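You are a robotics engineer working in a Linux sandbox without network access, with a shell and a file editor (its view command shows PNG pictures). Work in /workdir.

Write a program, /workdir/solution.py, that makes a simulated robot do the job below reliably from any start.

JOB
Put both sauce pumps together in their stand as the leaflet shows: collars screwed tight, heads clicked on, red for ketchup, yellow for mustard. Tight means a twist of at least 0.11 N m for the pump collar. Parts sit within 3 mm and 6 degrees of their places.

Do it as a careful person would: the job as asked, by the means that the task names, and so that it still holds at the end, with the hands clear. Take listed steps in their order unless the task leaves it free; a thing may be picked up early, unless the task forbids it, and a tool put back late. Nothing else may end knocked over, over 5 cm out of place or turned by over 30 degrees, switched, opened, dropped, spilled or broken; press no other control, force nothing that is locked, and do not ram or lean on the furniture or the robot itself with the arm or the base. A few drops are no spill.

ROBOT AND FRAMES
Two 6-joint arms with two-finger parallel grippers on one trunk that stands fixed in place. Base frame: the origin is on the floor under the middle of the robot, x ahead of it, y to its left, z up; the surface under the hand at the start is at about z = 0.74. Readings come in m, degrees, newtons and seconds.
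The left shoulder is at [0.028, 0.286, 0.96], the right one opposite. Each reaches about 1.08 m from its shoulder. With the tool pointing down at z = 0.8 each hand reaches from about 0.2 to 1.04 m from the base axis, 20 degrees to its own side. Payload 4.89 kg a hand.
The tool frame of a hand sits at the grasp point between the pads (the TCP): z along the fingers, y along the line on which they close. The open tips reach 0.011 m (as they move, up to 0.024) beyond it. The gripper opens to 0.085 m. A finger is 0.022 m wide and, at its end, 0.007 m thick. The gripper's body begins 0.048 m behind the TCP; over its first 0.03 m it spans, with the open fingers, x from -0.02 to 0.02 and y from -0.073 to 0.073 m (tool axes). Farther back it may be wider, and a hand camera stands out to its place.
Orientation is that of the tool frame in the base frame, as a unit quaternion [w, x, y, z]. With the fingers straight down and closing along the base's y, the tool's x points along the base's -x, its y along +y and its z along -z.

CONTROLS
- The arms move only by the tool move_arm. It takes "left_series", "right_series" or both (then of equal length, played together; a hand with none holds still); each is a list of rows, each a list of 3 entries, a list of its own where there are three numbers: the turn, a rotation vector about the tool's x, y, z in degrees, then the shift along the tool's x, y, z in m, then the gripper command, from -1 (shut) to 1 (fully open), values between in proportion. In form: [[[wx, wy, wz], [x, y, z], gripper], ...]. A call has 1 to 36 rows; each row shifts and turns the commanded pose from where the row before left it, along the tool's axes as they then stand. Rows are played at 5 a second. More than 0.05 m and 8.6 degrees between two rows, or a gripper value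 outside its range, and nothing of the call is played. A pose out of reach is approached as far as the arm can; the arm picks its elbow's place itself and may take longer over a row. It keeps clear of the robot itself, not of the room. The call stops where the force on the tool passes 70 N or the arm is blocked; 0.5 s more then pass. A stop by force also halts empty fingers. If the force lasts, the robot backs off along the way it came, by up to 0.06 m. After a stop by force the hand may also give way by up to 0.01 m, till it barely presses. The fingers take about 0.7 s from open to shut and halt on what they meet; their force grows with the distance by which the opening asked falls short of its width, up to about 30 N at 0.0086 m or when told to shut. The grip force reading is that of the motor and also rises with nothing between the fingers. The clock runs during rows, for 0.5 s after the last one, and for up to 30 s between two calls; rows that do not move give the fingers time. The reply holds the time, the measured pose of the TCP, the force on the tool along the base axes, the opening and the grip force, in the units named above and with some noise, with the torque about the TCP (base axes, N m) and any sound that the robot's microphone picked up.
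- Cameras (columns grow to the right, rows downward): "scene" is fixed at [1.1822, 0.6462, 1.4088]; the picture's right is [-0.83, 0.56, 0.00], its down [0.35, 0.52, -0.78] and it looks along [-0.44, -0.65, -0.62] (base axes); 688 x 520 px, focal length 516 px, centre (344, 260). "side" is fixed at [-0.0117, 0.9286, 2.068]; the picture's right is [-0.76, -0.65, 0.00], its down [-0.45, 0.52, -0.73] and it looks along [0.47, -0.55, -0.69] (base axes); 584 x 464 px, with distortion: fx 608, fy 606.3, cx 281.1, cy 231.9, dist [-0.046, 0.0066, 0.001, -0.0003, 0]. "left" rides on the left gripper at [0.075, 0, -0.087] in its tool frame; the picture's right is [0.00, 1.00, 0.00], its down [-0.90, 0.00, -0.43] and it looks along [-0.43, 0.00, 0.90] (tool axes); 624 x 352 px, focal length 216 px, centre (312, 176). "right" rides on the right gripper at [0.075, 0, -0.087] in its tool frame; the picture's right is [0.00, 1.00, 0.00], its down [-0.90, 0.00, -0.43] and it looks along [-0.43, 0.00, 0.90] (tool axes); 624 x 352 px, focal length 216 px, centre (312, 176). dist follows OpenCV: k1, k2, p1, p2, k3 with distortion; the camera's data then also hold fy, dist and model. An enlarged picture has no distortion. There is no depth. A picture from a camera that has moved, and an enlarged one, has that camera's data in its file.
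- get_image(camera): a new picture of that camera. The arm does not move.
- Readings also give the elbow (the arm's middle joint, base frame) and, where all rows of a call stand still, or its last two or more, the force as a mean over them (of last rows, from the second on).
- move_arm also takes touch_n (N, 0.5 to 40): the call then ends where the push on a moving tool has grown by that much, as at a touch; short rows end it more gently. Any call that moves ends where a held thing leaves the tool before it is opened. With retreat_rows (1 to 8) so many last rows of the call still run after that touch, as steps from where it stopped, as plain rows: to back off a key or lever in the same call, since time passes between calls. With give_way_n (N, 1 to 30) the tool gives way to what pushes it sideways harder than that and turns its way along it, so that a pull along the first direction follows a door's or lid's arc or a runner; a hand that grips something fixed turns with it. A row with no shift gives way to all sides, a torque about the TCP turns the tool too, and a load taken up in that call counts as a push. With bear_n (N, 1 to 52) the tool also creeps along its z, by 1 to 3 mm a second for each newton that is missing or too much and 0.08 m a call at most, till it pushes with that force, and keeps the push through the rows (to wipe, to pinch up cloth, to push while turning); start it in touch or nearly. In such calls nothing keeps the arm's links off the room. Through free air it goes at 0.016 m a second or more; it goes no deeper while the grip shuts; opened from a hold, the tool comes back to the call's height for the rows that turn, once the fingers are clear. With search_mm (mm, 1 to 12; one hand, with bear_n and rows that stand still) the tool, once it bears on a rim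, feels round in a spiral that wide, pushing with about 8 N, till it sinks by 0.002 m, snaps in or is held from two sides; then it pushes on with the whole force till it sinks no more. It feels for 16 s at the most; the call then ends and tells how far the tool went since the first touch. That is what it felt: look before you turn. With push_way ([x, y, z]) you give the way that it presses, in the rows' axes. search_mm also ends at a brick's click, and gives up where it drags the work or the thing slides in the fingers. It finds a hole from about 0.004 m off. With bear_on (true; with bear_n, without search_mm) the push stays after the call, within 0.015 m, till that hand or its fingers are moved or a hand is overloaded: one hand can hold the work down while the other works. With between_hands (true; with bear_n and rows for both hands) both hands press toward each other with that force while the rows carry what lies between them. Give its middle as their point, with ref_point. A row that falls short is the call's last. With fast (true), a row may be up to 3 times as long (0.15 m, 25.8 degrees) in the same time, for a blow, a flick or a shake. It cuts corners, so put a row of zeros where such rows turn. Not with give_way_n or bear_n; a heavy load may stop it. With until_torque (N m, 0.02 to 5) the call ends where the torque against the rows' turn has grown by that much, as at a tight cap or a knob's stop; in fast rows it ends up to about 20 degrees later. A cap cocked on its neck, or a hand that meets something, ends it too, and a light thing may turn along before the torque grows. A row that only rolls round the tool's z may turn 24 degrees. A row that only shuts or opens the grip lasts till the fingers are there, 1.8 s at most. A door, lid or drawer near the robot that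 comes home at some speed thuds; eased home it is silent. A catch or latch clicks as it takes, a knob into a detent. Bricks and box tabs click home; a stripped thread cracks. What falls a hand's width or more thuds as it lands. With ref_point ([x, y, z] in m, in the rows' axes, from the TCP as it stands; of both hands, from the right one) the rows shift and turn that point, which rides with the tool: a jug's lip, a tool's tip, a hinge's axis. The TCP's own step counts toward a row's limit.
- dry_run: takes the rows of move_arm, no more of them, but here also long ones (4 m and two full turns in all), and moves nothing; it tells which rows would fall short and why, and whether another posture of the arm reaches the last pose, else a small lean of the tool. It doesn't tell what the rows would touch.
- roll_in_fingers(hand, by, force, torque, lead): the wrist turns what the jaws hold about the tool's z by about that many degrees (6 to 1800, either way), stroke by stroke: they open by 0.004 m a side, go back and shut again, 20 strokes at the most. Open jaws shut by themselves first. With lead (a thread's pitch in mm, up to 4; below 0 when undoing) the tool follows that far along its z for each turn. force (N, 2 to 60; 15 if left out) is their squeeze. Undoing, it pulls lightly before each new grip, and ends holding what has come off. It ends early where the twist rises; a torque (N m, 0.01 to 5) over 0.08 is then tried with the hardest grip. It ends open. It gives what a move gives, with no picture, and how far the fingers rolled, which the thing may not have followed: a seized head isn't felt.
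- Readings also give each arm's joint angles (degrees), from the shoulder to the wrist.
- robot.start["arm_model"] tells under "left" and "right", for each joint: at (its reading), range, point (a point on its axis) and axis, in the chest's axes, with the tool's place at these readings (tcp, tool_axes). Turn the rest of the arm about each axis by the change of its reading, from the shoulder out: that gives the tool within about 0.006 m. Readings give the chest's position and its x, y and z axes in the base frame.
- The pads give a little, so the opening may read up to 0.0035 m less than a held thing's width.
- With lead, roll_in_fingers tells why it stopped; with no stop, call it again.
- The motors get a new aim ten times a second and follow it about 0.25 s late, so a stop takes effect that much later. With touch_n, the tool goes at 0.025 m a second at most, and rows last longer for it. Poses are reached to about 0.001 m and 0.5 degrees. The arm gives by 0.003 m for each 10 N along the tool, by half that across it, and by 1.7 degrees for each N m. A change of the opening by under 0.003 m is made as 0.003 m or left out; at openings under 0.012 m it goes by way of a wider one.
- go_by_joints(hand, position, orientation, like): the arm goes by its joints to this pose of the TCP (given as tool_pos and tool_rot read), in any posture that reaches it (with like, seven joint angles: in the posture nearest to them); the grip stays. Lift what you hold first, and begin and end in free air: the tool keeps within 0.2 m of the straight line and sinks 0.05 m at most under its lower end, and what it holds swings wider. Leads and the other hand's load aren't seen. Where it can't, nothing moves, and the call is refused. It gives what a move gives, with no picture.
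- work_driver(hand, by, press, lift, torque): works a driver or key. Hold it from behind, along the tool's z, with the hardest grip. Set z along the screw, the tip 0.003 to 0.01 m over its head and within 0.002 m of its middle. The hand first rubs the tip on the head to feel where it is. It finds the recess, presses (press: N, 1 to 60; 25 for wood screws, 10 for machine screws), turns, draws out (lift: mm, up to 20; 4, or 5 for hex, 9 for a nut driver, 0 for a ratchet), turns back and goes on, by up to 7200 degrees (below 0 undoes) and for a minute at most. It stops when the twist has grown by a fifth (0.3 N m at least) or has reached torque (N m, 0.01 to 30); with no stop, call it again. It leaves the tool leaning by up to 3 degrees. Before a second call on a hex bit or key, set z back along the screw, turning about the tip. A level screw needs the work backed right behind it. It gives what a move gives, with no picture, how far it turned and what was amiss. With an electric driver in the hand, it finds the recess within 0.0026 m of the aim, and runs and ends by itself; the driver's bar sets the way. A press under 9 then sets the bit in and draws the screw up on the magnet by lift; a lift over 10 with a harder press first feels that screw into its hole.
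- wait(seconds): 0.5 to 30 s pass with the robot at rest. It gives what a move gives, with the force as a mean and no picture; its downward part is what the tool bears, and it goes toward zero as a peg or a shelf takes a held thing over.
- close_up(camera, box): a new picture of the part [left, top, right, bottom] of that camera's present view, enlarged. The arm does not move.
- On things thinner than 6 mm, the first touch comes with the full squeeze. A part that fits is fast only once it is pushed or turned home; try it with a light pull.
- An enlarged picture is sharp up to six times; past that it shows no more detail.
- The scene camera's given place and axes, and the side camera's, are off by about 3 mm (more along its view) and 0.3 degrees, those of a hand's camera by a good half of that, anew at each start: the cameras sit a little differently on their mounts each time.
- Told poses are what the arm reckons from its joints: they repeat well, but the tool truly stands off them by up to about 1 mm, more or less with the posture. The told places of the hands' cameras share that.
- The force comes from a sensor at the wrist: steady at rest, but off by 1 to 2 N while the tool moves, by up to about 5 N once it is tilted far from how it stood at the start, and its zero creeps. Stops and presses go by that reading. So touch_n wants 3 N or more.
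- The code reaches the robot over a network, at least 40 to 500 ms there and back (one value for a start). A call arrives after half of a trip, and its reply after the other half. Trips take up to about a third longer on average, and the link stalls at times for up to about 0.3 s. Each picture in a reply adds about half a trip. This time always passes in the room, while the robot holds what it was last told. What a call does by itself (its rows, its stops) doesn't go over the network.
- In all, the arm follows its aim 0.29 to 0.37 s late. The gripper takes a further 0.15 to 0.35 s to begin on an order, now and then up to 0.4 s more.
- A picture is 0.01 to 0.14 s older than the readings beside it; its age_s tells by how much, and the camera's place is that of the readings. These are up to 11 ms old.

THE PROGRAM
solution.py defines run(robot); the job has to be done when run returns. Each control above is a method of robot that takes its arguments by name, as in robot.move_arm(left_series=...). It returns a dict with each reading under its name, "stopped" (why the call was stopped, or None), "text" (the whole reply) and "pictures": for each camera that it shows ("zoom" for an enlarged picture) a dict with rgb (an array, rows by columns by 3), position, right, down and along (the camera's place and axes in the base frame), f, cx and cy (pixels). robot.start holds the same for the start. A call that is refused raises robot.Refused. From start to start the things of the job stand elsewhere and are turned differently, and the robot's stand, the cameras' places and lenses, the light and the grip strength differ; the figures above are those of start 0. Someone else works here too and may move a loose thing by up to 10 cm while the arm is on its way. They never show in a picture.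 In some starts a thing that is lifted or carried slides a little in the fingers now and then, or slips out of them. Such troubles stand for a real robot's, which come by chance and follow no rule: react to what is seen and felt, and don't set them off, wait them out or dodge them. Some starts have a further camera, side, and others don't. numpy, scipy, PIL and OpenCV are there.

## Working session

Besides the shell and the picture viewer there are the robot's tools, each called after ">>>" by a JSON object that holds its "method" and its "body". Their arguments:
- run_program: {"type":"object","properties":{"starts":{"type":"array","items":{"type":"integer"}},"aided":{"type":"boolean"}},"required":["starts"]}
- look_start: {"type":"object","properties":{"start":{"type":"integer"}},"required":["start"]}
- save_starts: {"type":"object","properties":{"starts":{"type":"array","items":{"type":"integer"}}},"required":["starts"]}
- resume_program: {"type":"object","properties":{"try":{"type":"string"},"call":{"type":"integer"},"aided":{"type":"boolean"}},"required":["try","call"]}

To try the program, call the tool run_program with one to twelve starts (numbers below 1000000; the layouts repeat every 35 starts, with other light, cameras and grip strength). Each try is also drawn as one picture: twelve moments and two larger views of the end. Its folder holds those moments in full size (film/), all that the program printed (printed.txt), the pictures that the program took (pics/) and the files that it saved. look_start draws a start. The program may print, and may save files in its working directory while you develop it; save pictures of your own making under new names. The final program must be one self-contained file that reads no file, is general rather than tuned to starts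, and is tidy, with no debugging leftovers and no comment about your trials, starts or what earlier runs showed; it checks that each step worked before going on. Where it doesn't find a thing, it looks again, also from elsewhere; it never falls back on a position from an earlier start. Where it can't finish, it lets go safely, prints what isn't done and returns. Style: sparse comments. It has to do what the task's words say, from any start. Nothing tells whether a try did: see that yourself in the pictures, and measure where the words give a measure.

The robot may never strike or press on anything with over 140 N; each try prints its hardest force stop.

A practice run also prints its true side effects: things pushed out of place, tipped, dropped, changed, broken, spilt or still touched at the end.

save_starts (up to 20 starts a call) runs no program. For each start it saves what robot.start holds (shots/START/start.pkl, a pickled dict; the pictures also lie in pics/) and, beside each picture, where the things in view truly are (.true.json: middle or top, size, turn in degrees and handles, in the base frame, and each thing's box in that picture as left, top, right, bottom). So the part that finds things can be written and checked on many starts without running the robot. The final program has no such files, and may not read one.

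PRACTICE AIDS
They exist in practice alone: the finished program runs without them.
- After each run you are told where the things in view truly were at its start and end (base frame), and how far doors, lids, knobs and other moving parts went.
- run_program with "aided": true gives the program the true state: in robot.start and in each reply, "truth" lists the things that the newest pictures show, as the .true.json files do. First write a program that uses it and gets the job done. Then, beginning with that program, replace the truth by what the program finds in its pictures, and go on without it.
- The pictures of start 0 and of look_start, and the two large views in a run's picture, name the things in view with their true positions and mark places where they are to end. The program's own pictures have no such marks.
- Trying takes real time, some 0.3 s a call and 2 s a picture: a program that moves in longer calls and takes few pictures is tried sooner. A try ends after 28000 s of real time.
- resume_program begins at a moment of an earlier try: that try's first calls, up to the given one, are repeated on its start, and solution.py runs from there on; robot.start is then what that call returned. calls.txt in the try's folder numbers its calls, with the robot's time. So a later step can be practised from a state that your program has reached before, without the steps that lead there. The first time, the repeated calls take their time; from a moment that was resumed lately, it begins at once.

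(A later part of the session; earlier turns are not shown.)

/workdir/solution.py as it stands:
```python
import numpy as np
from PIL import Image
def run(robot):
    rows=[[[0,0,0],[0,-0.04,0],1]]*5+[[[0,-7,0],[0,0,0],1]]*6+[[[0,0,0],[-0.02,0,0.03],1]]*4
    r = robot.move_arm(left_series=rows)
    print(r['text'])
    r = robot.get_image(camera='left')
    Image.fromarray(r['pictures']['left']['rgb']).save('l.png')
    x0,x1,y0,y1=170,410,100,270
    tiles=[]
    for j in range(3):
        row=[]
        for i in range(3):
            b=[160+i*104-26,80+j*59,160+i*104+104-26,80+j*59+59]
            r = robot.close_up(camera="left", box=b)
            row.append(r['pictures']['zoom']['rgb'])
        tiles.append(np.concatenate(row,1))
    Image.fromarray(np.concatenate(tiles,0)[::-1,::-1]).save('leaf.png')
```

View /workdir/runs/004_start0/leaf.png

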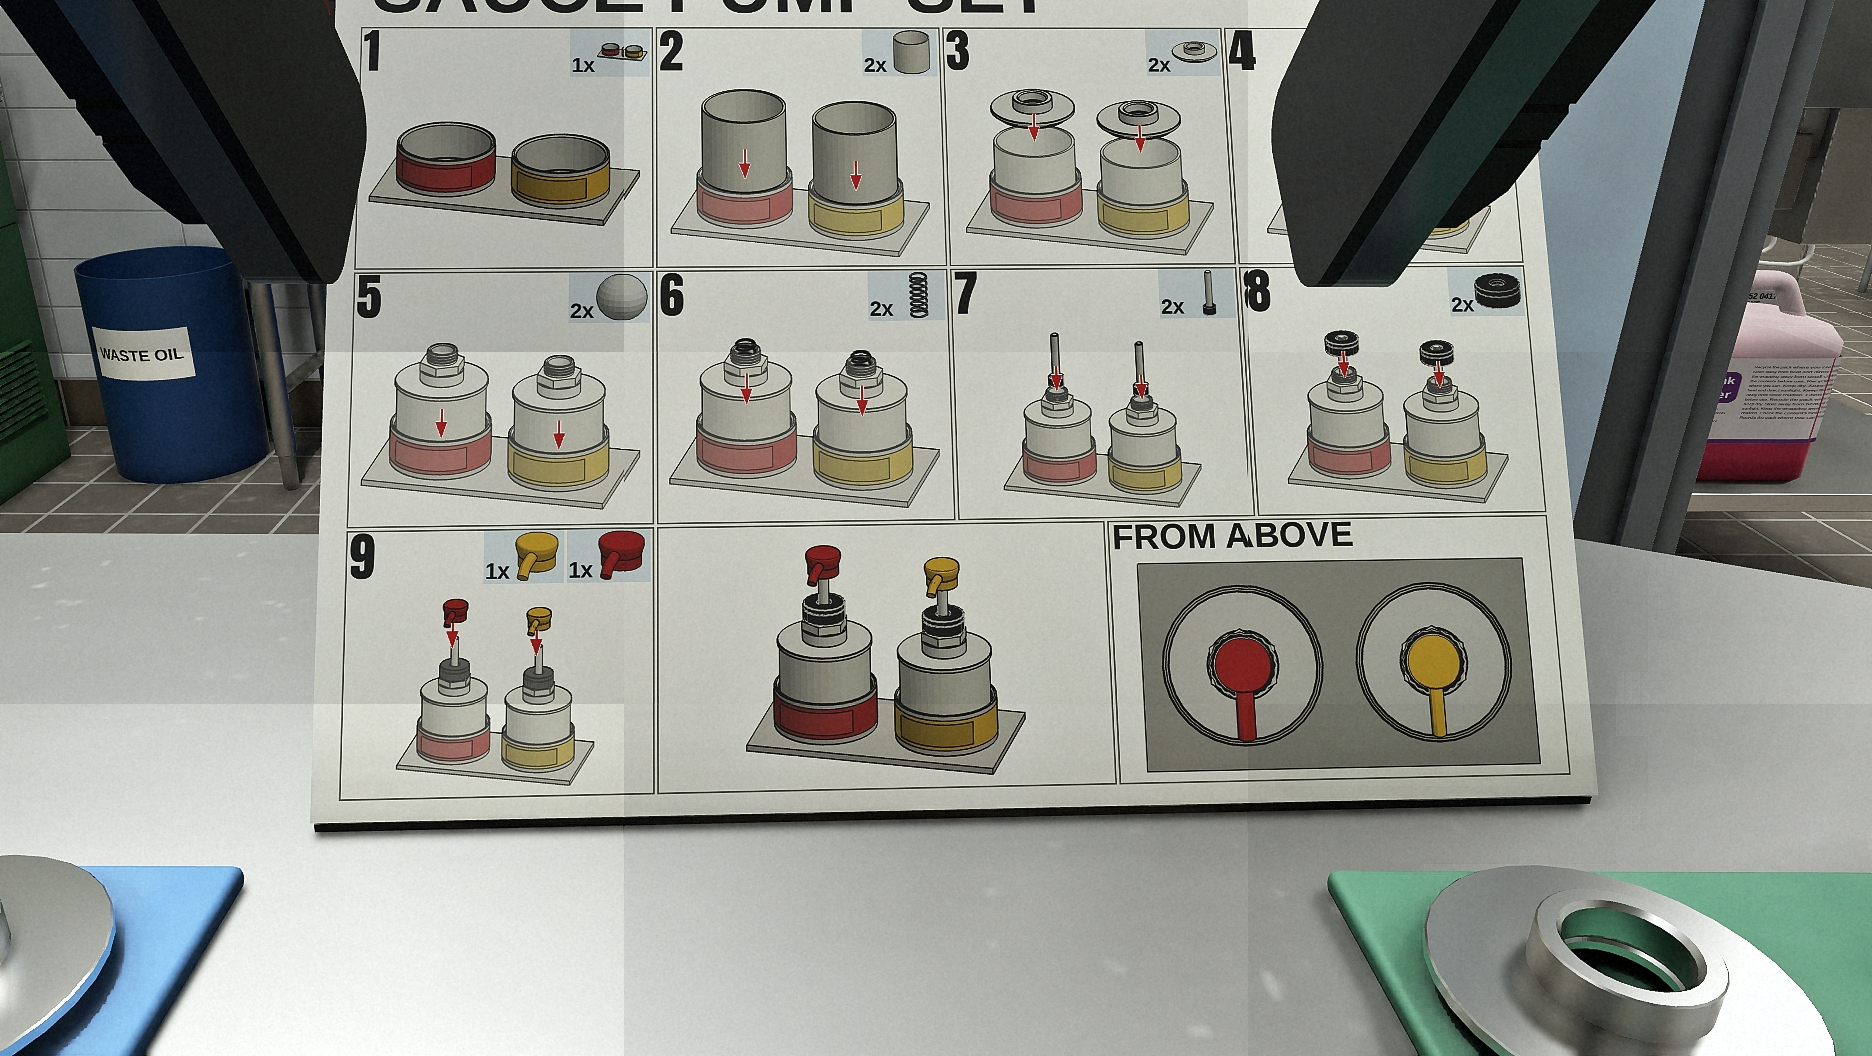

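View /workdir/runs/004_start0/l.png

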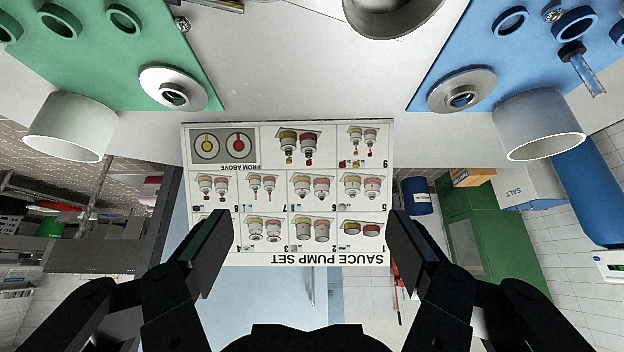

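```bash
cd /workdir && cat > tr.py <<'EOF'
import json,glob,numpy as np
def truth(s):
    out=[]
    for f in sorted(glob.glob(f'/workdir/shots/{s}/pics/*.true.json')):
        for t in json.load(open(f))['things']:
            if not any(o['name']==t['name'] and o['centre']==t['centre'] for o in out): out.append(t)
    return out
EOF
python3 - <<'EOF'
from tr import *
import collections,pickle
by=collections.defaultdict(list)
for s in range(35):
    T=truth(s)
    d=pickle.load(open(f'shots/{s}/start.pkl','rb'))
    print(s,len(T),list(d['pictures']),d['left_tool_pos'],d['right_tool_pos'],d['chest position'],d['pictures']['scene']['position'], d['pictures']['left']['f'], d['pictures']['left']['rgb'].shape, [ (t['centre'],t['yaw']) for t in T if 'stand' in t['name']])
    for t in T: by[t['name']].append((s,t))
for n,l in by.items():
    print(n,len(l),set(tuple(t['size']) for s,t in l), set(k for s,t in l for k in t))
    c=np.array([t['centre'] for s,t in l]); print('  ',c.min(0),c.max(0))
    print('  ',sorted(collections.Counter(t['tilt'] for s,t in l).items()))
EOF
```

```text
0 16 ['scene', 'right', 'left', 'side'] [0.6416, 0.143, 1.0267] [0.6579, -0.4203, 1.027] [0.0, -0.0, 0.96] [1.1822 0.6462 1.4088] 215.8 (352, 624, 3) [([0.755, -0.042, 0.765], -107.0)]
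1 16 ['scene', 'right', 'left', 'side'] [0.525, 0.1965, 1.0637] [0.5242, -0.3476, 1.0795] [-0.0, 0.0001, 0.9601] [0.3684 0.7824 1.4241] 215.8 (352, 624, 3) [([0.654, -0.062, 0.765], -94.0)]
2 16 ['scene', 'right', 'left', 'side'] [0.5373, 0.1593, 1.0399] [0.5598, -0.2634, 1.073] [-0.0001, 0.0002, 0.96] [1.2342 0.2755 1.6954] 215.8 (352, 624, 3) [([0.741, 0.009, 0.765], -98.0)]
3 16 ['scene', 'right', 'left', 'side'] [0.5473, 0.2663, 1.059] [0.6277, -0.3137, 1.0382] [-0.0, -0.0, 0.9602] [0.2759 0.7494 1.9408] 215.8 (352, 624, 3) [([0.811, 0.009, 0.765], -88.0)]
4 16 ['scene', 'right', 'left', 'side'] [0.5188, 0.2128, 1.0422] [0.5632, -0.2338, 1.0511] [0.0, 0.0001, 0.9599] [ 0.4284 -0.4416  1.7385] 215.8 (352, 624, 3) [([0.765, -0.005, 0.765], -91.0)]
5 16 ['scene', 'right', 'left', 'side'] [0.5296, 0.1831, 1.0583] [0.656, -0.3481, 0.994] [0.0, -0.0, 0.9601] [1.1692 0.6484 1.5094] 215.8 (352, 624, 3) [([0.704, 0.012, 0.765], -93.0)]
6 16 ['scene', 'right', 'left', 'side'] [0.5263, 0.194, 1.0259] [0.532, -0.3014, 1.0271] [0.0001, 0.0002, 0.9599] [0.4794 0.519  1.7075] 215.8 (352, 624, 3) [([0.72, 0.005, 0.765], -92.0)]
7 16 ['scene', 'right', 'left', 'side'] [0.6903, 0.2614, 1.0105] [0.5859, -0.1703, 0.9894] [0.0, 0.0001, 0.96] [ 1.2961 -0.3457  1.6731] 215.8 (352, 624, 3) [([0.78, 0.05, 0.765], -90.0)]
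8 16 ['scene', 'right', 'left', 'side'] [0.6968, 0.2658, 0.996] [0.5742, -0.3051, 1.0927] [0.0, 0.0001, 0.9599] [ 1.0238 -0.7201  1.4297] 215.8 (352, 624, 3) [([0.699, 0.037, 0.765], -96.0)]
9 16 ['scene', 'right', 'left', 'side'] [0.6611, 0.2295, 1.0361] [0.5966, -0.2962, 0.9866] [-0.0002, -0.0001, 0.9599] [0.9987 0.6255 1.5652] 215.8 (352, 624, 3) [([0.66, 0.003, 0.765], -64.0)]
10 16 ['scene', 'right', 'left', 'side'] [0.6593, 0.249, 1.0795] [0.6461, -0.2879, 0.9889] [0.0001, 0.0, 0.96] [ 1.2903 -0.1784  1.6588] 215.8 (352, 624, 3) [([0.727, 0.018, 0.765], -85.0)]
11 16 ['scene', 'right', 'left', 'side'] [0.6018, 0.274, 0.9943] [0.5212, -0.2065, 1.0691] [-0.0, 0.0001, 0.9599] [ 0.4412 -0.7873  1.4347] 215.8 (352, 624, 3) [([0.745, -0.01, 0.765], -90.0)]
12 16 ['scene', 'right', 'left', 'side'] [0.5846, 0.2392, 1.0203] [0.6461, -0.3135, 1.0832] [-0.0001, -0.0, 0.9601] [0.4365 1.1588 1.6157] 215.8 (352, 624, 3) [([0.83, 0.1, 0.765], -90.0)]
13 16 ['scene', 'right', 'left', 'side'] [0.5406, 0.1484, 1.0469] [0.4895, -0.3422, 1.0829] [-0.0001, -0.0001, 0.9599] [ 1.2615 -0.3892  1.6926] 215.8 (352, 624, 3) [([0.66, -0.063, 0.765], 97.0)]
14 16 ['scene', 'right', 'left', 'side'] [0.5672, 0.2776, 1.0701] [0.5953, -0.2271, 1.0511] [-0.0001, 0.0, 0.9598] [1.4336 0.8631 1.6849] 215.8 (352, 624, 3) [([0.763, 0.097, 0.765], -91.0)]
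15 16 ['scene', 'right', 'left', 'side'] [0.6123, 0.2967, 0.9955] [0.5383, -0.1549, 1.0242] [0.0001, 0.0, 0.9601] [ 0.5269 -0.5666  1.68  ] 215.8 (352, 624, 3) [([0.775, 0.091, 0.765], -89.0)]
16 16 ['scene', 'right', 'left', 'side'] [0.7205, 0.3, 1.0086] [0.649, -0.3418, 1.0807] [-0.0001, -0.0, 0.96] [ 1.343  -0.6924  1.8752] 215.8 (352, 624, 3) [([0.669, 0.011, 0.765], -78.0)]
17 16 ['scene', 'right', 'left', 'side'] [0.5458, 0.1272, 1.0245] [0.6777, -0.3851, 1.0778] [0.0001, 0.0003, 0.9601] [0.5525 0.5019 1.6264] 215.8 (352, 624, 3) [([0.78, -0.1, 0.765], -90.0)]
18 16 ['scene', 'right', 'left', 'side'] [0.657, 0.2727, 1.0044] [0.5235, -0.2003, 1.0246] [0.0001, 0.0001, 0.9601] [1.1897 0.3589 1.697 ] 215.8 (352, 624, 3) [([0.689, -0.004, 0.765], -104.0)]
19 16 ['scene', 'right', 'left', 'side'] [0.5191, 0.212, 0.99] [0.5236, -0.1992, 1.0924] [0.0, -0.0, 0.9599] [ 0.4782 -0.7191  1.5077] 215.8 (352, 624, 3) [([0.752, 0.016, 0.765], -84.0)]
20 16 ['scene', 'right', 'left', 'side'] [0.6592, 0.2293, 1.0195] [0.5582, -0.3157, 0.9849] [-0.0001, -0.0, 0.96] [ 0.496  -0.5191  1.7212] 215.8 (352, 624, 3) [([0.675, -0.006, 0.765], -91.0)]
21 16 ['scene', 'right', 'left', 'side'] [0.5856, 0.3206, 1.043] [0.5346, -0.1661, 1.0477] [0.0001, -0.0, 0.9599] [1.1765 0.6567 1.561 ] 215.8 (352, 624, 3) [([0.761, 0.052, 0.765], -90.0)]
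22 16 ['scene', 'right', 'left', 'side'] [0.6469, 0.3486, 1.0836] [0.604, -0.2898, 1.0481] [0.0, 0.0001, 0.9601] [0.0969 1.013  2.2562] 215.8 (352, 624, 3) [([0.669, 0.002, 0.765], 97.0)]
23 16 ['scene', 'right', 'left', 'side'] [0.6668, 0.3456, 1.084] [0.5235, -0.2002, 1.0848] [0.0, -0.0001, 0.9599] [1.3905 0.0574 1.5784] 215.8 (352, 624, 3) [([0.767, 0.055, 0.765], -87.0)]
24 16 ['scene', 'right', 'left', 'side'] [0.6905, 0.2837, 1.0015] [0.5663, -0.2558, 1.0066] [0.0001, 0.0002, 0.96] [ 1.3753 -0.3728  1.4912] 215.8 (352, 624, 3) [([0.712, 0.116, 0.765], -92.0)]
25 16 ['scene', 'right', 'left', 'side'] [0.5676, 0.2465, 1.0604] [0.5823, -0.3093, 1.055] [-0.0, 0.0001, 0.96] [ 1.0745 -0.4804  1.7026] 215.8 (352, 624, 3) [([0.774, -0.016, 0.765], -89.0)]
26 16 ['scene', 'right', 'left', 'side'] [0.5319, 0.177, 1.0051] [0.5413, -0.4179, 1.0347] [0.0, -0.0002, 0.96] [0.5623 0.688  1.4322] 215.8 (352, 624, 3) [([0.773, -0.099, 0.765], -115.0)]
27 16 ['scene', 'right', 'left', 'side'] [0.6025, 0.3342, 1.0843] [0.5503, -0.1064, 1.0739] [0.0001, -0.0, 0.96] [1.0569 0.6281 1.688 ] 215.8 (352, 624, 3) [([0.712, 0.097, 0.765], -11.0)]
28 16 ['scene', 'right', 'left', 'side'] [0.5685, 0.2639, 1.0517] [0.5409, -0.1473, 1.0367] [0.0, 0.0, 0.9599] [0.1971 0.7132 1.4873] 215.8 (352, 624, 3) [([0.734, 0.085, 0.765], -93.0)]
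29 16 ['scene', 'right', 'left', 'side'] [0.7034, 0.3252, 1.0217] [0.5548, -0.2343, 1.0548] [-0.0, 0.0001, 0.96] [ 1.3774 -0.2217  1.5697] 215.8 (352, 624, 3) [([0.671, -0.018, 0.765], -178.0)]
30 16 ['scene', 'right', 'left', 'side'] [0.6151, 0.3767, 1.0036] [0.5935, -0.1639, 1.0113] [0.0, 0.0001, 0.9598] [ 1.3153 -0.7007  1.9498] 215.8 (352, 624, 3) [([0.873, 0.057, 0.765], 84.0)]
31 16 ['scene', 'right', 'left', 'side'] [0.6826, 0.3295, 1.0201] [0.7005, -0.3766, 1.0134] [-0.0, 0.0002, 0.9599] [ 1.2387 -0.6868  1.4387] 215.8 (352, 624, 3) [([0.765, 0.01, 0.765], -94.0)]
32 16 ['scene', 'right', 'left', 'side'] [0.5701, 0.2144, 1.0284] [0.5186, -0.2124, 1.0473] [0.0, 0.0, 0.9603] [0.29   0.6696 1.9941] 215.8 (352, 624, 3) [([0.761, 0.001, 0.765], -96.0)]
33 16 ['scene', 'right', 'left', 'side'] [0.6477, 0.4309, 1.0172] [0.5142, -0.2238, 1.0123] [0.0001, -0.0, 0.9599] [ 0.534  -0.6101  1.5112] 215.8 (352, 624, 3) [([0.811, 0.117, 0.765], -91.0)]
34 16 ['scene', 'right', 'left', 'side'] [0.6404, 0.1153, 1.022] [0.5528, -0.3516, 0.9933] [0.0002, -0.0, 0.96] [ 0.4981 -0.6235  1.7292] 215.8 (352, 624, 3) [([0.734, -0.119, 0.765], -90.0)]
sauce pump stand 35 {(0.244, 0.128, 0.05)} {'name', 'foot_top_z', 'size', 'yaw', 'tilt', 'centre', 'box'}
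   [ 0.654 -0.119  0.765] [0.873 0.117 0.765]
   [(0, 35)]
sauce jar 70 {(0.088, 0.088, 0.085)} {'name', 'foot_top_z', 'size', 'yaw', 'tilt', 'centre', 'box'}
   [ 0.635 -0.52   0.788] [1.002 0.527 0.79 ]
   [(0, 36), (8, 3), (9, 16), (10, 10), (11, 5)]
steel jar cover 70 {(0.092, 0.088, 0.022)} {'name', 'foot_top_z', 'size', 'yaw', 'tilt', 'centre', 'box'}
   [ 0.67  -0.325  0.759] [0.93  0.352 0.759]
   [(0, 70)]
pump barrel 70 {(0.039, 0.045, 0.106)} {'name', 'foot_top_z', 'size', 'yaw', 'tilt', 'centre', 'box'}
   [ 0.566 -0.566  0.758] [0.925 0.57  0.801]
   [(0, 50), (87, 20)]
valve ball 70 {(0.016, 0.016, 0.016)} {'name', 'foot_top_z', 'size', 'yaw', 'tilt', 'centre', 'box'}
   [ 0.563 -0.427  0.748] [0.896 0.503 0.756]
   [(0, 65), (42, 1), (59, 1), (77, 1), (115, 1), (131, 1)]
pump spring 70 {(0.02, 0.02, 0.05)} {'name', 'foot_top_z', 'size', 'yaw', 'tilt', 'centre', 'box'}
   [ 0.622 -0.456  0.75 ] [1.019 0.538 0.773]
   [(0, 53), (76, 1), (90, 16)]
pump plunger 70 {(0.021, 0.021, 0.078)} {'name', 'foot_top_z', 'size', 'yaw', 'tilt', 'centre', 'box'}
   [ 0.586 -0.498  0.748] [0.904 0.558 0.787]
   [(0, 58), (85, 1), (86, 1), (88, 1), (95, 9)]
pump collar 70 {(0.04, 0.038, 0.017)} {'name', 'foot_top_z', 'size', 'yaw', 'tilt', 'centre', 'box'}
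   [ 0.644 -0.42   0.753] [0.884 0.465 0.756]
   [(0, 48), (15, 3), (16, 1), (17, 1), (18, 5), (19, 2), (20, 3), (21, 4), (22, 3)]
red pump head 35 {(0.034, 0.067, 0.022)} {'name', 'foot_top_z', 'size', 'yaw', 'tilt', 'centre', 'box'}
   [ 0.63  -0.328  0.752] [0.828 0.53  0.761]
   [(0, 20), (1, 1), (4, 2), (13, 3), (14, 3), (16, 2), (22, 1), (24, 1), (29, 1), (82, 1)]
```

View /tmp/m1.png

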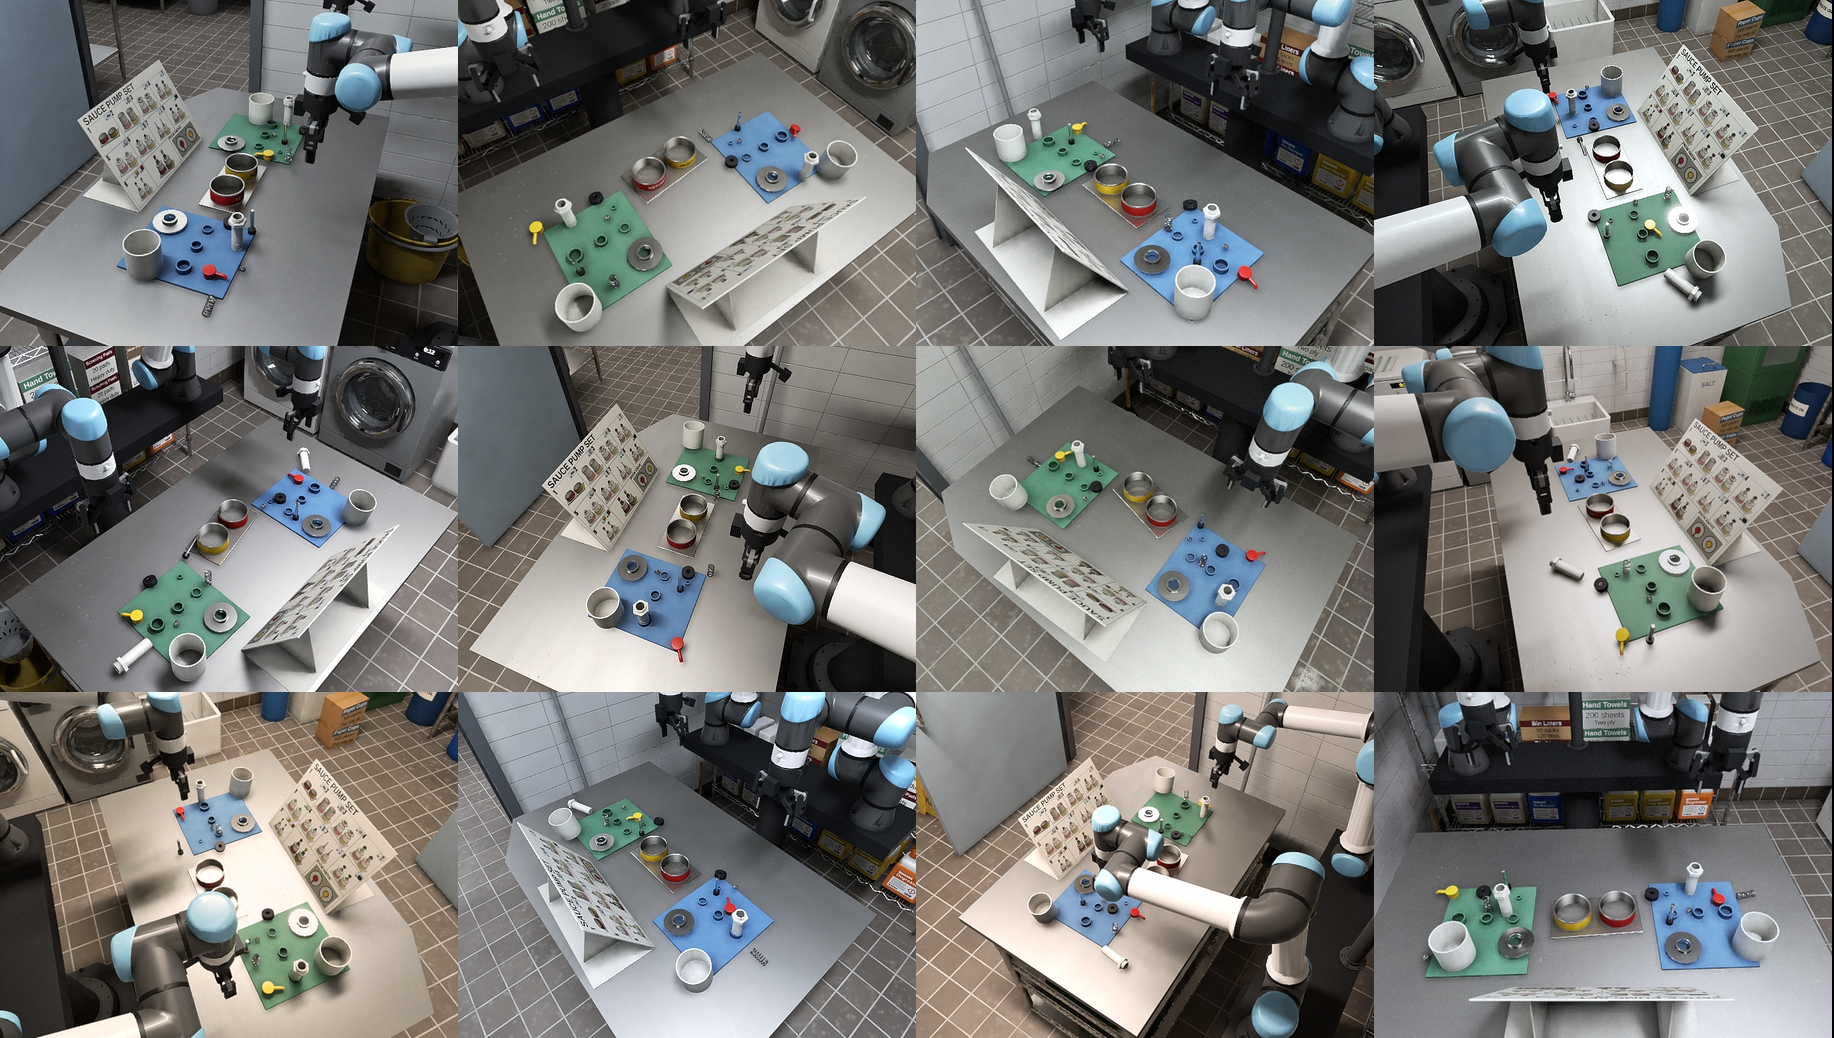

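View /tmp/m2.png

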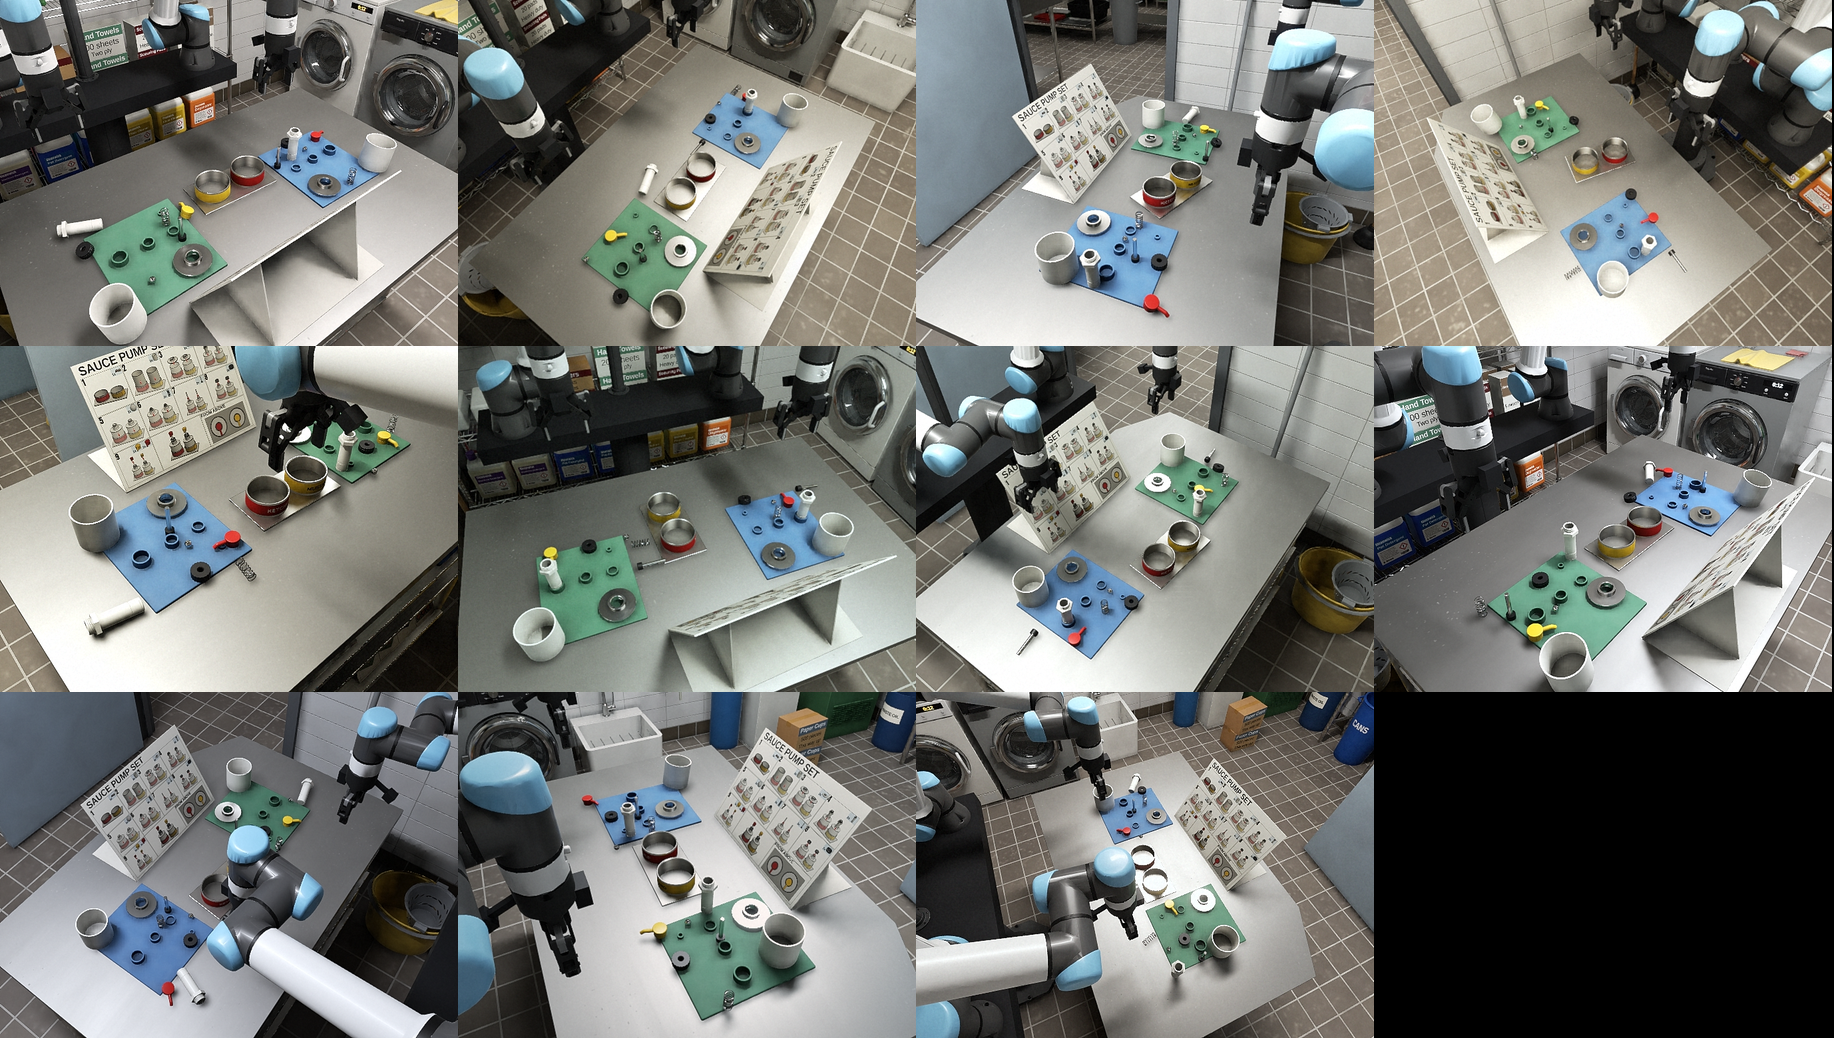

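```bash
mkdir -p /workdir/dev && cd /workdir/dev && cat > base0.py <<'EOF'
import numpy as np, cv2, pickle, time
from PIL import Image
from scipy.spatial.transform import Rotation as Rot
np.set_printoptions(precision=4, suppress=True, linewidth=160)
CAM_AT=np.array([0.075,0,-0.087])
CAM_ALONG=np.array([-0.4314,0,0.9021])
def unit(v):
    v=np.asarray(v,float); return v/np.linalg.norm(v)
def down(yaw,pitch=0):
    """tool x points along yaw+180 (camera side); yaw 0 is the start pose; pitch>0 tips fingers toward yaw"""
    return Rot.from_euler('z',yaw,degrees=True).as_matrix()@np.diag([-1.,1,-1])@Rot.from_euler('y',-pitch,degrees=True).as_matrix()
class Bot:
    def __init__(s,robot):
        s.r=robot; s.last=robot.start; s.grip={'left':1.,'right':1.}; s.n=0
    def pose(s,h):
        q=s.last[h+'_tool_rot']
        return np.array(s.last[h+'_tool_pos']),Rot.from_quat([q[1],q[2],q[3],q[0]]).as_matrix()
    def call(s,name,**k):
        r=getattr(s.r,name)(**k)
        if 'left_tool_pos' in r: s.last=r
        return r
    def rows(s,h,p,R,grip=None,step=0.045,turn=8,p0=None,R0=None):
        if p0 is None: p0,R0=s.pose(h)
        if R is None: R=R0
        if grip is None: grip=s.grip[h]
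        s.grip[h]=grip
        p=np.asarray(p,float)
        rv=Rot.from_matrix(R0.T@R).as_rotvec()
        n=int(max(1,np.ceil(np.linalg.norm(p-p0)/step),np.ceil(np.degrees(np.linalg.norm(rv))/turn)))
        out=[]
        for i in range(n):
            Ri=R0@Rot.from_rotvec(rv*i/n).as_matrix()
            out.append([np.degrees(rv/n).tolist(),(Ri.T@(p-p0)/n).tolist(),float(grip)])
        return out
    def go(s,h,p,R=None,grip=None,step=0.045,turn=8,**k):
        rows=s.rows(h,p,R,grip,step,turn)
        for i in range(0,len(rows),36):
            r=s.call('move_arm',**{h+'_series':rows[i:i+36]},**k)
            if r['stopped']: break
        return r
    def gap(s,h,w,n=1):
        g=float(np.clip(w/0.085*2-1,-1,1)); s.grip[h]=g
        return s.call('move_arm',**{h+'_series':[[[0,0,0],[0,0,0],g]]*n})
    def rep(s,h,tag=''):
        r=s.last; p,R=s.pose(h)
        print(f"[{r['time_s']}] {tag} {h} p={p} z={R[:,2]} F={r[h+'_force']} T={r[h+'_ft_torque']} gap={r[h+'_finger_gap']} gf={r[h+'_grip_force']} stop={r['stopped']}",
              [l for l in r['text'].split('\n') if not l.startswith(('left_','right_','chest','time_s','left joints','right joints'))])
    def look(s,h,target,dist,yaw,pitch):
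        R=down(yaw,pitch)
        p=np.asarray(target)-R@(CAM_AT+CAM_ALONG*dist)
        return s.go(h,p,R)
    def zoom(s,h,target,rad,name=None):
        p,R=s.pose(h)
        c=R.T@(np.asarray(target)-p)-CAM_AT
        d=c@CAM_ALONG; u=312+215.8*c[1]/d; v=176+215.8*(c@np.array([-0.9021,0,-0.4314]))/d
        hh=max(215.8*rad/d,29.4); w=hh*624/352
        u=np.clip(u,w,624-w); v=np.clip(v,hh,352-hh)
        r=s.call('close_up',camera=h,box=[int(round(u-w)),int(round(v-hh)),int(round(u+w)),int(round(v+hh))])
        pic=r['pictures']['zoom']
        if name:
            Image.fromarray(pic['rgb']).save(name+'.png'); pickle.dump(pic,open(name+'.pkl','wb'))
        return pic
    def truth(s,names=None,cam='scene'):
        r=s.call('get_image',camera=cam)
        T=r['truth']
        if isinstance(T,dict): T=T.get('things',T)
        for t in T:
            if names is None or any(n in t['name'] for n in names): print('   T',t['name'],t['centre'],t['yaw'],t['tilt'],t['foot_top_z'],{k:v for k,v in t.items() if k not in('name','centre','yaw','tilt','foot_top_z','size','box')} or '')
        return T
EOF
cat > e1.py <<'EOF'
def run(robot):
    b=Bot(robot)
    print(str(robot.start.get('truth'))[:600])
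    P=dict(barrel=([0.803,0.284,0.801],0.06),plunger=([0.858,0.27,0.787],0.045),spring=([0.846,0.344,0.773],0.03),ball=([0.814,0.201,0.756],0.02),cover=([0.93,0.175,0.759],0.052),jar=([0.965,0.309,0.79],0.065),collar=([0.696,0.241,0.754],0.025),head=([0.732,0.329,0.759],0.04),stand=([0.77,0.01,0.765],0.07),stand2=([0.755,-0.042,0.765],0.13))
    for n,(p,r) in P.items():
        b.look('left',p,0.27,0,-25); b.rep('left',n)
        b.zoom('left',p,r,'top_'+n)
    b.go('left',[0.6,0.2,1.0],down(0))
    for n,(p,r) in P.items():
        b.look('left',p,0.33,20 if n in('plunger','spring') else -10,25); b.rep('left',n)
        b.zoom('left',p,r,'obl_'+n)
    b.go('left',[0.6,0.3,1.0],down(0))
    P=dict(spring=([0.666,-0.456,0.75],0.03),plunger=([0.807,-0.168,0.748],0.045),ball=([0.831,-0.205,0.748],0.02),collar=([0.72,-0.319,0.756],0.025),cover=([0.928,-0.266,0.759],0.052),barrel=([0.843,-0.443,0.83],0.03))
    for n,(p,r) in P.items():
        b.look('right',p,0.27,0,-25); b.rep('right',n)
        b.zoom('right',p,r,'rtop_'+n)
    b.truth()
EOF
cat > mk.sh <<'EOF'
#!/bin/bash
cd /workdir/dev; cat "$@" > ../solution.py; python3 -m py_compile ../solution.py
EOF
chmod +x mk.sh; ./mk.sh base0.py e1.py
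cat > mont.py <<'EOF'
import sys,glob
from PIL import Image,ImageDraw
def mont(files,out,cols=3,scale=1):
    ims=[Image.open(f).convert('RGB') for f in files]
    w=int(max(i.width for i in ims)*scale);h=int(max(i.height for i in ims)*scale)
    W=Image.new('RGB',(w*cols,h*((len(ims)+cols-1)//cols)))
    for k,(im,f) in enumerate(zip(ims,files)):
        im=im.resize((int(im.width*scale),int(im.height*scale)),Image.LANCZOS); ImageDraw.Draw(im).text((3,3),f.split('/')[-1],fill=(255,0,255))
        W.paste(im,((k%cols)*w,(k//cols)*h))
    W.save(out)
if __name__=='__main__':
    mont(sys.argv[4:],sys.argv[1],int(sys.argv[2]),float(sys.argv[3]))
EOF
```

```text
(no output)
```

>>> {"method": "run_program", "body": {"starts": [0], "aided": true}}

```text
start 0: the program ran to its end; ended at 60 s after 55 calls; force stops 0; side effects: none; picture: runs/005_start0/film.png
truly, at the start (base frame, m): sauce pump stand middle [0.755, -0.042, 0.765], turned -107.0 degrees; sauce jar middle [0.965, 0.309, 0.79], turned 76.0 degrees; steel jar cover middle [0.93, 0.175, 0.759], turned -90.0 degrees; pump barrel middle [0.803, 0.284, 0.801], turned 2.0 degrees; valve ball middle [0.814, 0.201, 0.756], turned -21.0 degrees; pump spring middle [0.846, 0.344, 0.773], turned -174.0 degrees; pump plunger middle [0.858, 0.27, 0.787], turned -95.0 degrees; sauce jar middle [0.977, -0.455, 0.79], turned -55.0 degrees; steel jar cover middle [0.928, -0.266, 0.759], turned -15.0 degrees; pump barrel middle [0.843, -0.443, 0.801], turned 75.0 degrees; valve ball middle [0.831, -0.205, 0.748], turned -21.0 degrees; pump spring middle [0.666, -0.456, 0.75], turned 79.0 degrees; pump plunger middle [0.807, -0.168, 0.748], turned 1.0 degrees; pump collar middle [0.696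, 0.241, 0.754], turned 86.0 degrees; red pump head middle [0.732, 0.329, 0.759], turned -91.0 degrees; pump collar middle [0.72, -0.319, 0.756], turned 151.0 degrees
truly, at the end (base frame, m): sauce pump stand middle [0.755, -0.042, 0.765], turned -107.0 degrees; sauce jar middle [0.965, 0.309, 0.79], turned 76.0 degrees; steel jar cover middle [0.93, 0.175, 0.759], turned -90.0 degrees; pump barrel middle [0.803, 0.284, 0.801], turned 2.0 degrees; valve ball middle [0.814, 0.201, 0.756], turned -21.0 degrees; pump spring middle [0.846, 0.344, 0.773], turned -174.0 degrees; pump plunger middle [0.858, 0.27, 0.787], turned -95.0 degrees; sauce jar middle [0.977, -0.455, 0.79], turned -55.0 degrees; steel jar cover middle [0.928, -0.266, 0.759], turned -15.0 degrees; pump barrel middle [0.843, -0.443, 0.801], turned 75.0 degrees; valve ball middle [0.831, -0.205, 0.748], turned -21.0 degrees; pump spring middle [0.666, -0.456, 0.75], turned 79.0 degrees; pump plunger middle [0.807, -0.168, 0.748], turned 1.0 degrees; pump collar middle [0.696, 0.241, 0.754], turned 86.0 degrees; red pump head middle [0.732, 0.329, 0.759], turned -91.0 degrees; pump collar middle [0.72, -0.319, 0.756], turned 151.0 degrees
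] spring right p=[ 0.6941 -0.4555  0.9097] z=[-0.4198  0.     -0.9076] F=[-1.0, 0.8, 1.7] T=[-0.11, -0.21, 0.06] gap=0.0853 gf=0.1 stop=None []
[51.5] plunger right p=[ 0.8206 -0.1963  0.906 ] z=[-0.422   0.0015 -0.9066] F=[-1.8, 0.6, 0.9] T=[-0.1, -0.27, 0.06] gap=0.0853 gf=0.2 stop=None ['right hand out of reach, approached as far as the arm can: row 8 (row 8: joint 3 at its end (1 is at the shoulder); short by 0.031 m and 0.0 degrees)']
[52.9] ball right p=[ 0.822  -0.197   0.9065] z=[-0.4162 -0.0004 -0.9093] F=[-1.9, 1.2, 1.4] T=[-0.16, -0.32, 0.09] gap=0.0853 gf=0.1 stop=None ['right hand out of reach, approached as far as the arm can: row 1 (row 1: joint 3 at its end (1 is at the shoulder); short by 0.039 m and 0.0 degrees)']
[55.8] collar right p=[ 0.7484 -0.3183  0.9147] z=[-0.4237  0.0039 -0.9058] F=[-0.7, 0.8, 1.2] T=[-0.1, -0.15, 0.08] gap=0.0853 gf=0.1 stop=None []
[57.9] cover right p=[ 0.8377 -0.2959  0.9167] z=[-0.4198  0.002  -0.9076] F=[-1.2, 1.5, 1.8] T=[-0.2, -0.22, 0.12] gap=0.0853 gf=0.1 stop=None ['right hand out of reach, approached as far as the arm can: row 3 (row 3: joint 3 at its end (1 is at the shoulder); short by 0.037 m and 0.0 degrees)']
[59.5] barrel right p=[ 0.8388 -0.306   0.9209] z=[-0.4162 -0.0015 -0.9093] F=[-0.9, 0.8, 0.6] T=[-0.12, -0.14, 0.06] gap=0.0853 gf=0.2 stop=None ['right hand out of reach, approached as far as the arm can: row 1 (row 1: joint 3 at its end (1 is at the shoulder); short by 0.03 m and 0.0 degrees)']
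   T sauce pump stand [0.755, -0.042, 0.765] -107.0 0 [0.74, 0.79] 
   T sauce jar [0.965, 0.309, 0.79] 76.0 0 [0.748, 0.833] 
   T steel jar cover [0.93, 0.175, 0.759] -90.0 0 [0.748, 0.77] 
   T pump barrel [0.803, 0.284, 0.801] 2.0 0 [0.748, 0.854] 
   T valve ball [0.814, 0.201, 0.756] -21.0 0 [0.748, 0.764] 
   T pump spring [0.846, 0.344, 0.773] -174.0 0 [0.748, 0.798] 
   T pump plunger [0.858, 0.27, 0.787] -95.0 0 [0.748, 0.826] 
   T sauce jar [0.977, -0.455, 0.79] -55.0 0 [0.748, 0.833] 
   T steel jar cover [0.928, -0.266, 0.759] -15.0 0 [0.748, 0.77] 
   T pump barrel [0.843, -0.443, 0.801] 75.0 0 [0.748, 0.854] 
   T valve ball [0.831, -0.205, 0.748] -21.0 131 [0.736, 0.76] 
   T pump spring [0.666, -0.456, 0.75] 79.0 90 [0.735, 0.764] 
   T pump plunger [0.807, -0.168, 0.748] 1.0 95 [0.732, 0.764] 
   T pump collar [0.696, 0.241, 0.754] 86.0 18 [0.74, 0.768] 
   T red pump head [0.732, 0.329, 0.759] -91.0 0 [0.748, 0.77] 
   T pump collar [0.72, -0.319, 0.756] 151.0 0 [0.748, 0.765]
```

```bash
cd /workdir/runs/005_start0; cut -c1-260 printed.txt | head -30; python3 ../../dev/mont.py /tmp/a.png 3 1 top_*.png; python3 ../../dev/mont.py /tmp/b.png 3 1 obl_*.png; python3 ../../dev/mont.py /tmp/c.png 3 1 rtop_*.png
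```

```text
[{'name': 'sauce pump stand', 'centre': [0.755, -0.042, 0.765], 'size': [0.244, 0.128, 0.05], 'yaw': -107.0, 'tilt': 0, 'foot_top_z': [0.74, 0.79]}, {'name': 'sauce jar', 'centre': [0.965, 0.309, 0.79], 'size': [0.088, 0.088, 0.085], 'yaw': 76.0, 'tilt': 0, 'f
[2.3] barrel left p=[0.825  0.28   0.9617] z=[-0.4087 -0.0035 -0.9126] F=[-1.1, 0.6, 1.2] T=[-0.09, -0.19, 0.03] gap=0.0853 gf=0.0 stop=None ['left hand out of reach, approached as far as the arm can: row 6 (row 6: joint 3 at its end (1 is at the shoulder); sh
[3.6] plunger left p=[0.8261 0.2793 0.9609] z=[-0.4052 -0.0015 -0.9142] F=[-1.0, 1.6, 1.0] T=[-0.22, -0.2, 0.09] gap=0.0853 gf=0.0 stop=None ['left hand out of reach, approached as far as the arm can: row 1 (row 1: joint 3 at its end (1 is at the shoulder); sh
[5.0] spring left p=[0.8297 0.2885 0.9567] z=[-0.403  -0.0015 -0.9152] F=[-0.9, 1.3, 1.1] T=[-0.17, -0.2, 0.06] gap=0.0853 gf=0.0 stop=None ['left hand out of reach, approached as far as the arm can: row 1 (row 1: joint 3 at its end (1 is at the shoulder); sho
[6.4] ball left p=[0.8302 0.2693 0.9466] z=[-0.4012 -0.002  -0.916 ] F=[-0.1, 1.6, 1.6] T=[-0.22, -0.1, 0.1] gap=0.0853 gf=0.0 stop=None ['left hand out of reach, approached as far as the arm can: row 1 (row 1: joint 3 at its end (1 is at the shoulder); short 
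[7.7] cover left p=[0.8312 0.2672 0.9456] z=[-0.3994 -0.0039 -0.9168] F=[-0.2, 1.2, 1.2] T=[-0.16, -0.1, 0.06] gap=0.0853 gf=0.0 stop=None ['left hand out of reach, approached as far as the arm can: row 1 (row 1: joint 3 at its end (1 is at the shoulder); shor
[9.1] jar left p=[0.8321 0.2691 0.9455] z=[-0.3958 -0.0039 -0.9183] F=[0.1, 0.8, 1.4] T=[-0.11, -0.08, 0.04] gap=0.0853 gf=0.1 stop=None ['left hand out of reach, approached as far as the arm can: row 1 (row 1: joint 3 at its end (1 is at the shoulder); short 
[11.0] collar left p=[0.7248 0.2405 0.9131] z=[-0.422   0.0015 -0.9066] F=[-0.2, 1.5, 1.2] T=[-0.19, -0.11, 0.08] gap=0.0853 gf=0.1 stop=None []
[13.0] head left p=[0.7606 0.3293 0.9182] z=[-0.422  -0.0004 -0.9066] F=[-0.7, 0.7, 1.0] T=[-0.1, -0.17, 0.04] gap=0.0853 gf=0.1 stop=None []
[16.2] stand left p=[0.7864 0.1013 0.9232] z=[-0.4198 -0.0039 -0.9076] F=[0.3, 1.3, 1.9] T=[-0.16, -0.08, 0.07] gap=0.0853 gf=0.0 stop=None ['left hand out of reach, approached as far as the arm can: row 6 (row 6: joint 3 at its end (1 is at the shoulder); sho
[18.4] stand2 left p=[0.7841 0.0888 0.9229] z=[-0.4127 -0.0074 -0.9108] F=[-0.6, 1.5, 1.1] T=[-0.2, -0.14, 0.08] gap=0.0853 gf=0.0 stop=None ['left hand out of reach, approached as far as the arm can: row 1 (row 1: joint 3 at its end (1 is at the shoulder); sh
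[23.5] barrel left p=[0.6554 0.3102 0.9642] z=[ 0.415 -0.072 -0.907] F=[-0.2, -2.2, -0.1] T=[0.27, -0.02, 0.14] gap=0.0853 gf=0.1 stop=None []
[25.6] plunger left p=[0.7168 0.2188 0.9496] z=[ 0.3964  0.1475 -0.9062] F=[-1.1, -2.0, -0.4] T=[0.27, -0.14, 0.08] gap=0.0853 gf=0.0 stop=None []
[27.2] spring left p=[0.7045 0.2926 0.9358] z=[ 0.3991  0.1436 -0.9056] F=[-0.9, -1.7, 0.3] T=[0.2, -0.09, 0.08] gap=0.0853 gf=0.0 stop=None []
[29.3] ball left p=[0.6664 0.2268 0.9182] z=[ 0.4173 -0.0718 -0.9059] F=[-0.2, -1.6, 0.0] T=[0.21, 0.01, 0.1] gap=0.0853 gf=0.1 stop=None []
[31.9] cover left p=[0.7818 0.2018 0.9217] z=[ 0.4168 -0.0732 -0.906 ] F=[-0.6, -1.4, -0.3] T=[0.18, -0.06, 0.09] gap=0.0853 gf=0.1 stop=None []
[34.7] jar left p=[0.8178 0.3339 0.9518] z=[ 0.4168 -0.0732 -0.906 ] F=[0.0, -2.1, 0.1] T=[0.27, 0.05, 0.13] gap=0.0853 gf=0.0 stop=None []
[38.2] collar left p=[0.5482 0.2684 0.9177] z=[ 0.4168 -0.0732 -0.906 ] F=[0.1, -2.3, -0.3] T=[0.29, 0.02, 0.14] gap=0.0853 gf=0.0 stop=None []
[39.9] head left p=[0.5844 0.3555 0.9207] z=[ 0.4146 -0.0774 -0.9067] F=[-0.6, -2.0, -0.3] T=[0.25, -0.06, 0.13] gap=0.0853 gf=0.1 stop=None []
[42.8] stand left p=[0.6208 0.0353 0.9262] z=[ 0.4131 -0.0722 -0.9078] F=[0.6, -1.6, -0.3] T=[0.2, 0.09, 0.09] gap=0.0853 gf=0.1 stop=None []
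[44.5] stand2 left p=[ 0.6072 -0.0154  0.9276] z=[ 0.4169 -0.0746 -0.9059] F=[0.4, -1.3, -0.1] T=[0.16, 0.07, 0.07] gap=0.0853 gf=0.0 stop=None []
[48.8] spring right p=[ 0.6941 -0.4555  0.9097] z=[-0.4198  0.     -0.9076] F=[-1.0, 0.8, 1.7] T=[-0.11, -0.21, 0.06] gap=0.0853 gf=0.1 stop=None []
[51.5] plunger right p=[ 0.8206 -0.1963  0.906 ] z=[-0.422   0.0015 -0.9066] F=[-1.8, 0.6, 0.9] T=[-0.1, -0.27, 0.06] gap=0.0853 gf=0.2 stop=None ['right hand out of reach, approached as far as the arm can: row 8 (row 8: joint 3 at its end (1 is at the shoulde
[52.9] ball right p=[ 0.822  -0.197   0.9065] z=[-0.4162 -0.0004 -0.9093] F=[-1.9, 1.2, 1.4] T=[-0.16, -0.32, 0.09] gap=0.0853 gf=0.1 stop=None ['right hand out of reach, approached as far as the arm can: row 1 (row 1: joint 3 at its end (1 is at the shoulder)
[55.8] collar right p=[ 0.7484 -0.3183  0.9147] z=[-0.4237  0.0039 -0.9058] F=[-0.7, 0.8, 1.2] T=[-0.1, -0.15, 0.08] gap=0.0853 gf=0.1 stop=None []
[57.9] cover right p=[ 0.8377 -0.2959  0.9167] z=[-0.4198  0.002  -0.9076] F=[-1.2, 1.5, 1.8] T=[-0.2, -0.22, 0.12] gap=0.0853 gf=0.1 stop=None ['right hand out of reach, approached as far as the arm can: row 3 (row 3: joint 3 at its end (1 is at the shoulder)
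[59.5] barrel right p=[ 0.8388 -0.306   0.9209] z=[-0.4162 -0.0015 -0.9093] F=[-0.9, 0.8, 0.6] T=[-0.12, -0.14, 0.06] gap=0.0853 gf=0.2 stop=None ['right hand out of reach, approached as far as the arm can: row 1 (row 1: joint 3 at its end (1 is at the shoulde
   T sauce pump stand [0.755, -0.042, 0.765] -107.0 0 [0.74, 0.79] 
   T sauce jar [0.965, 0.309, 0.79] 76.0 0 [0.748, 0.833] 
   T steel jar cover [0.93, 0.175, 0.759] -90.0 0 [0.748, 0.77] 
```

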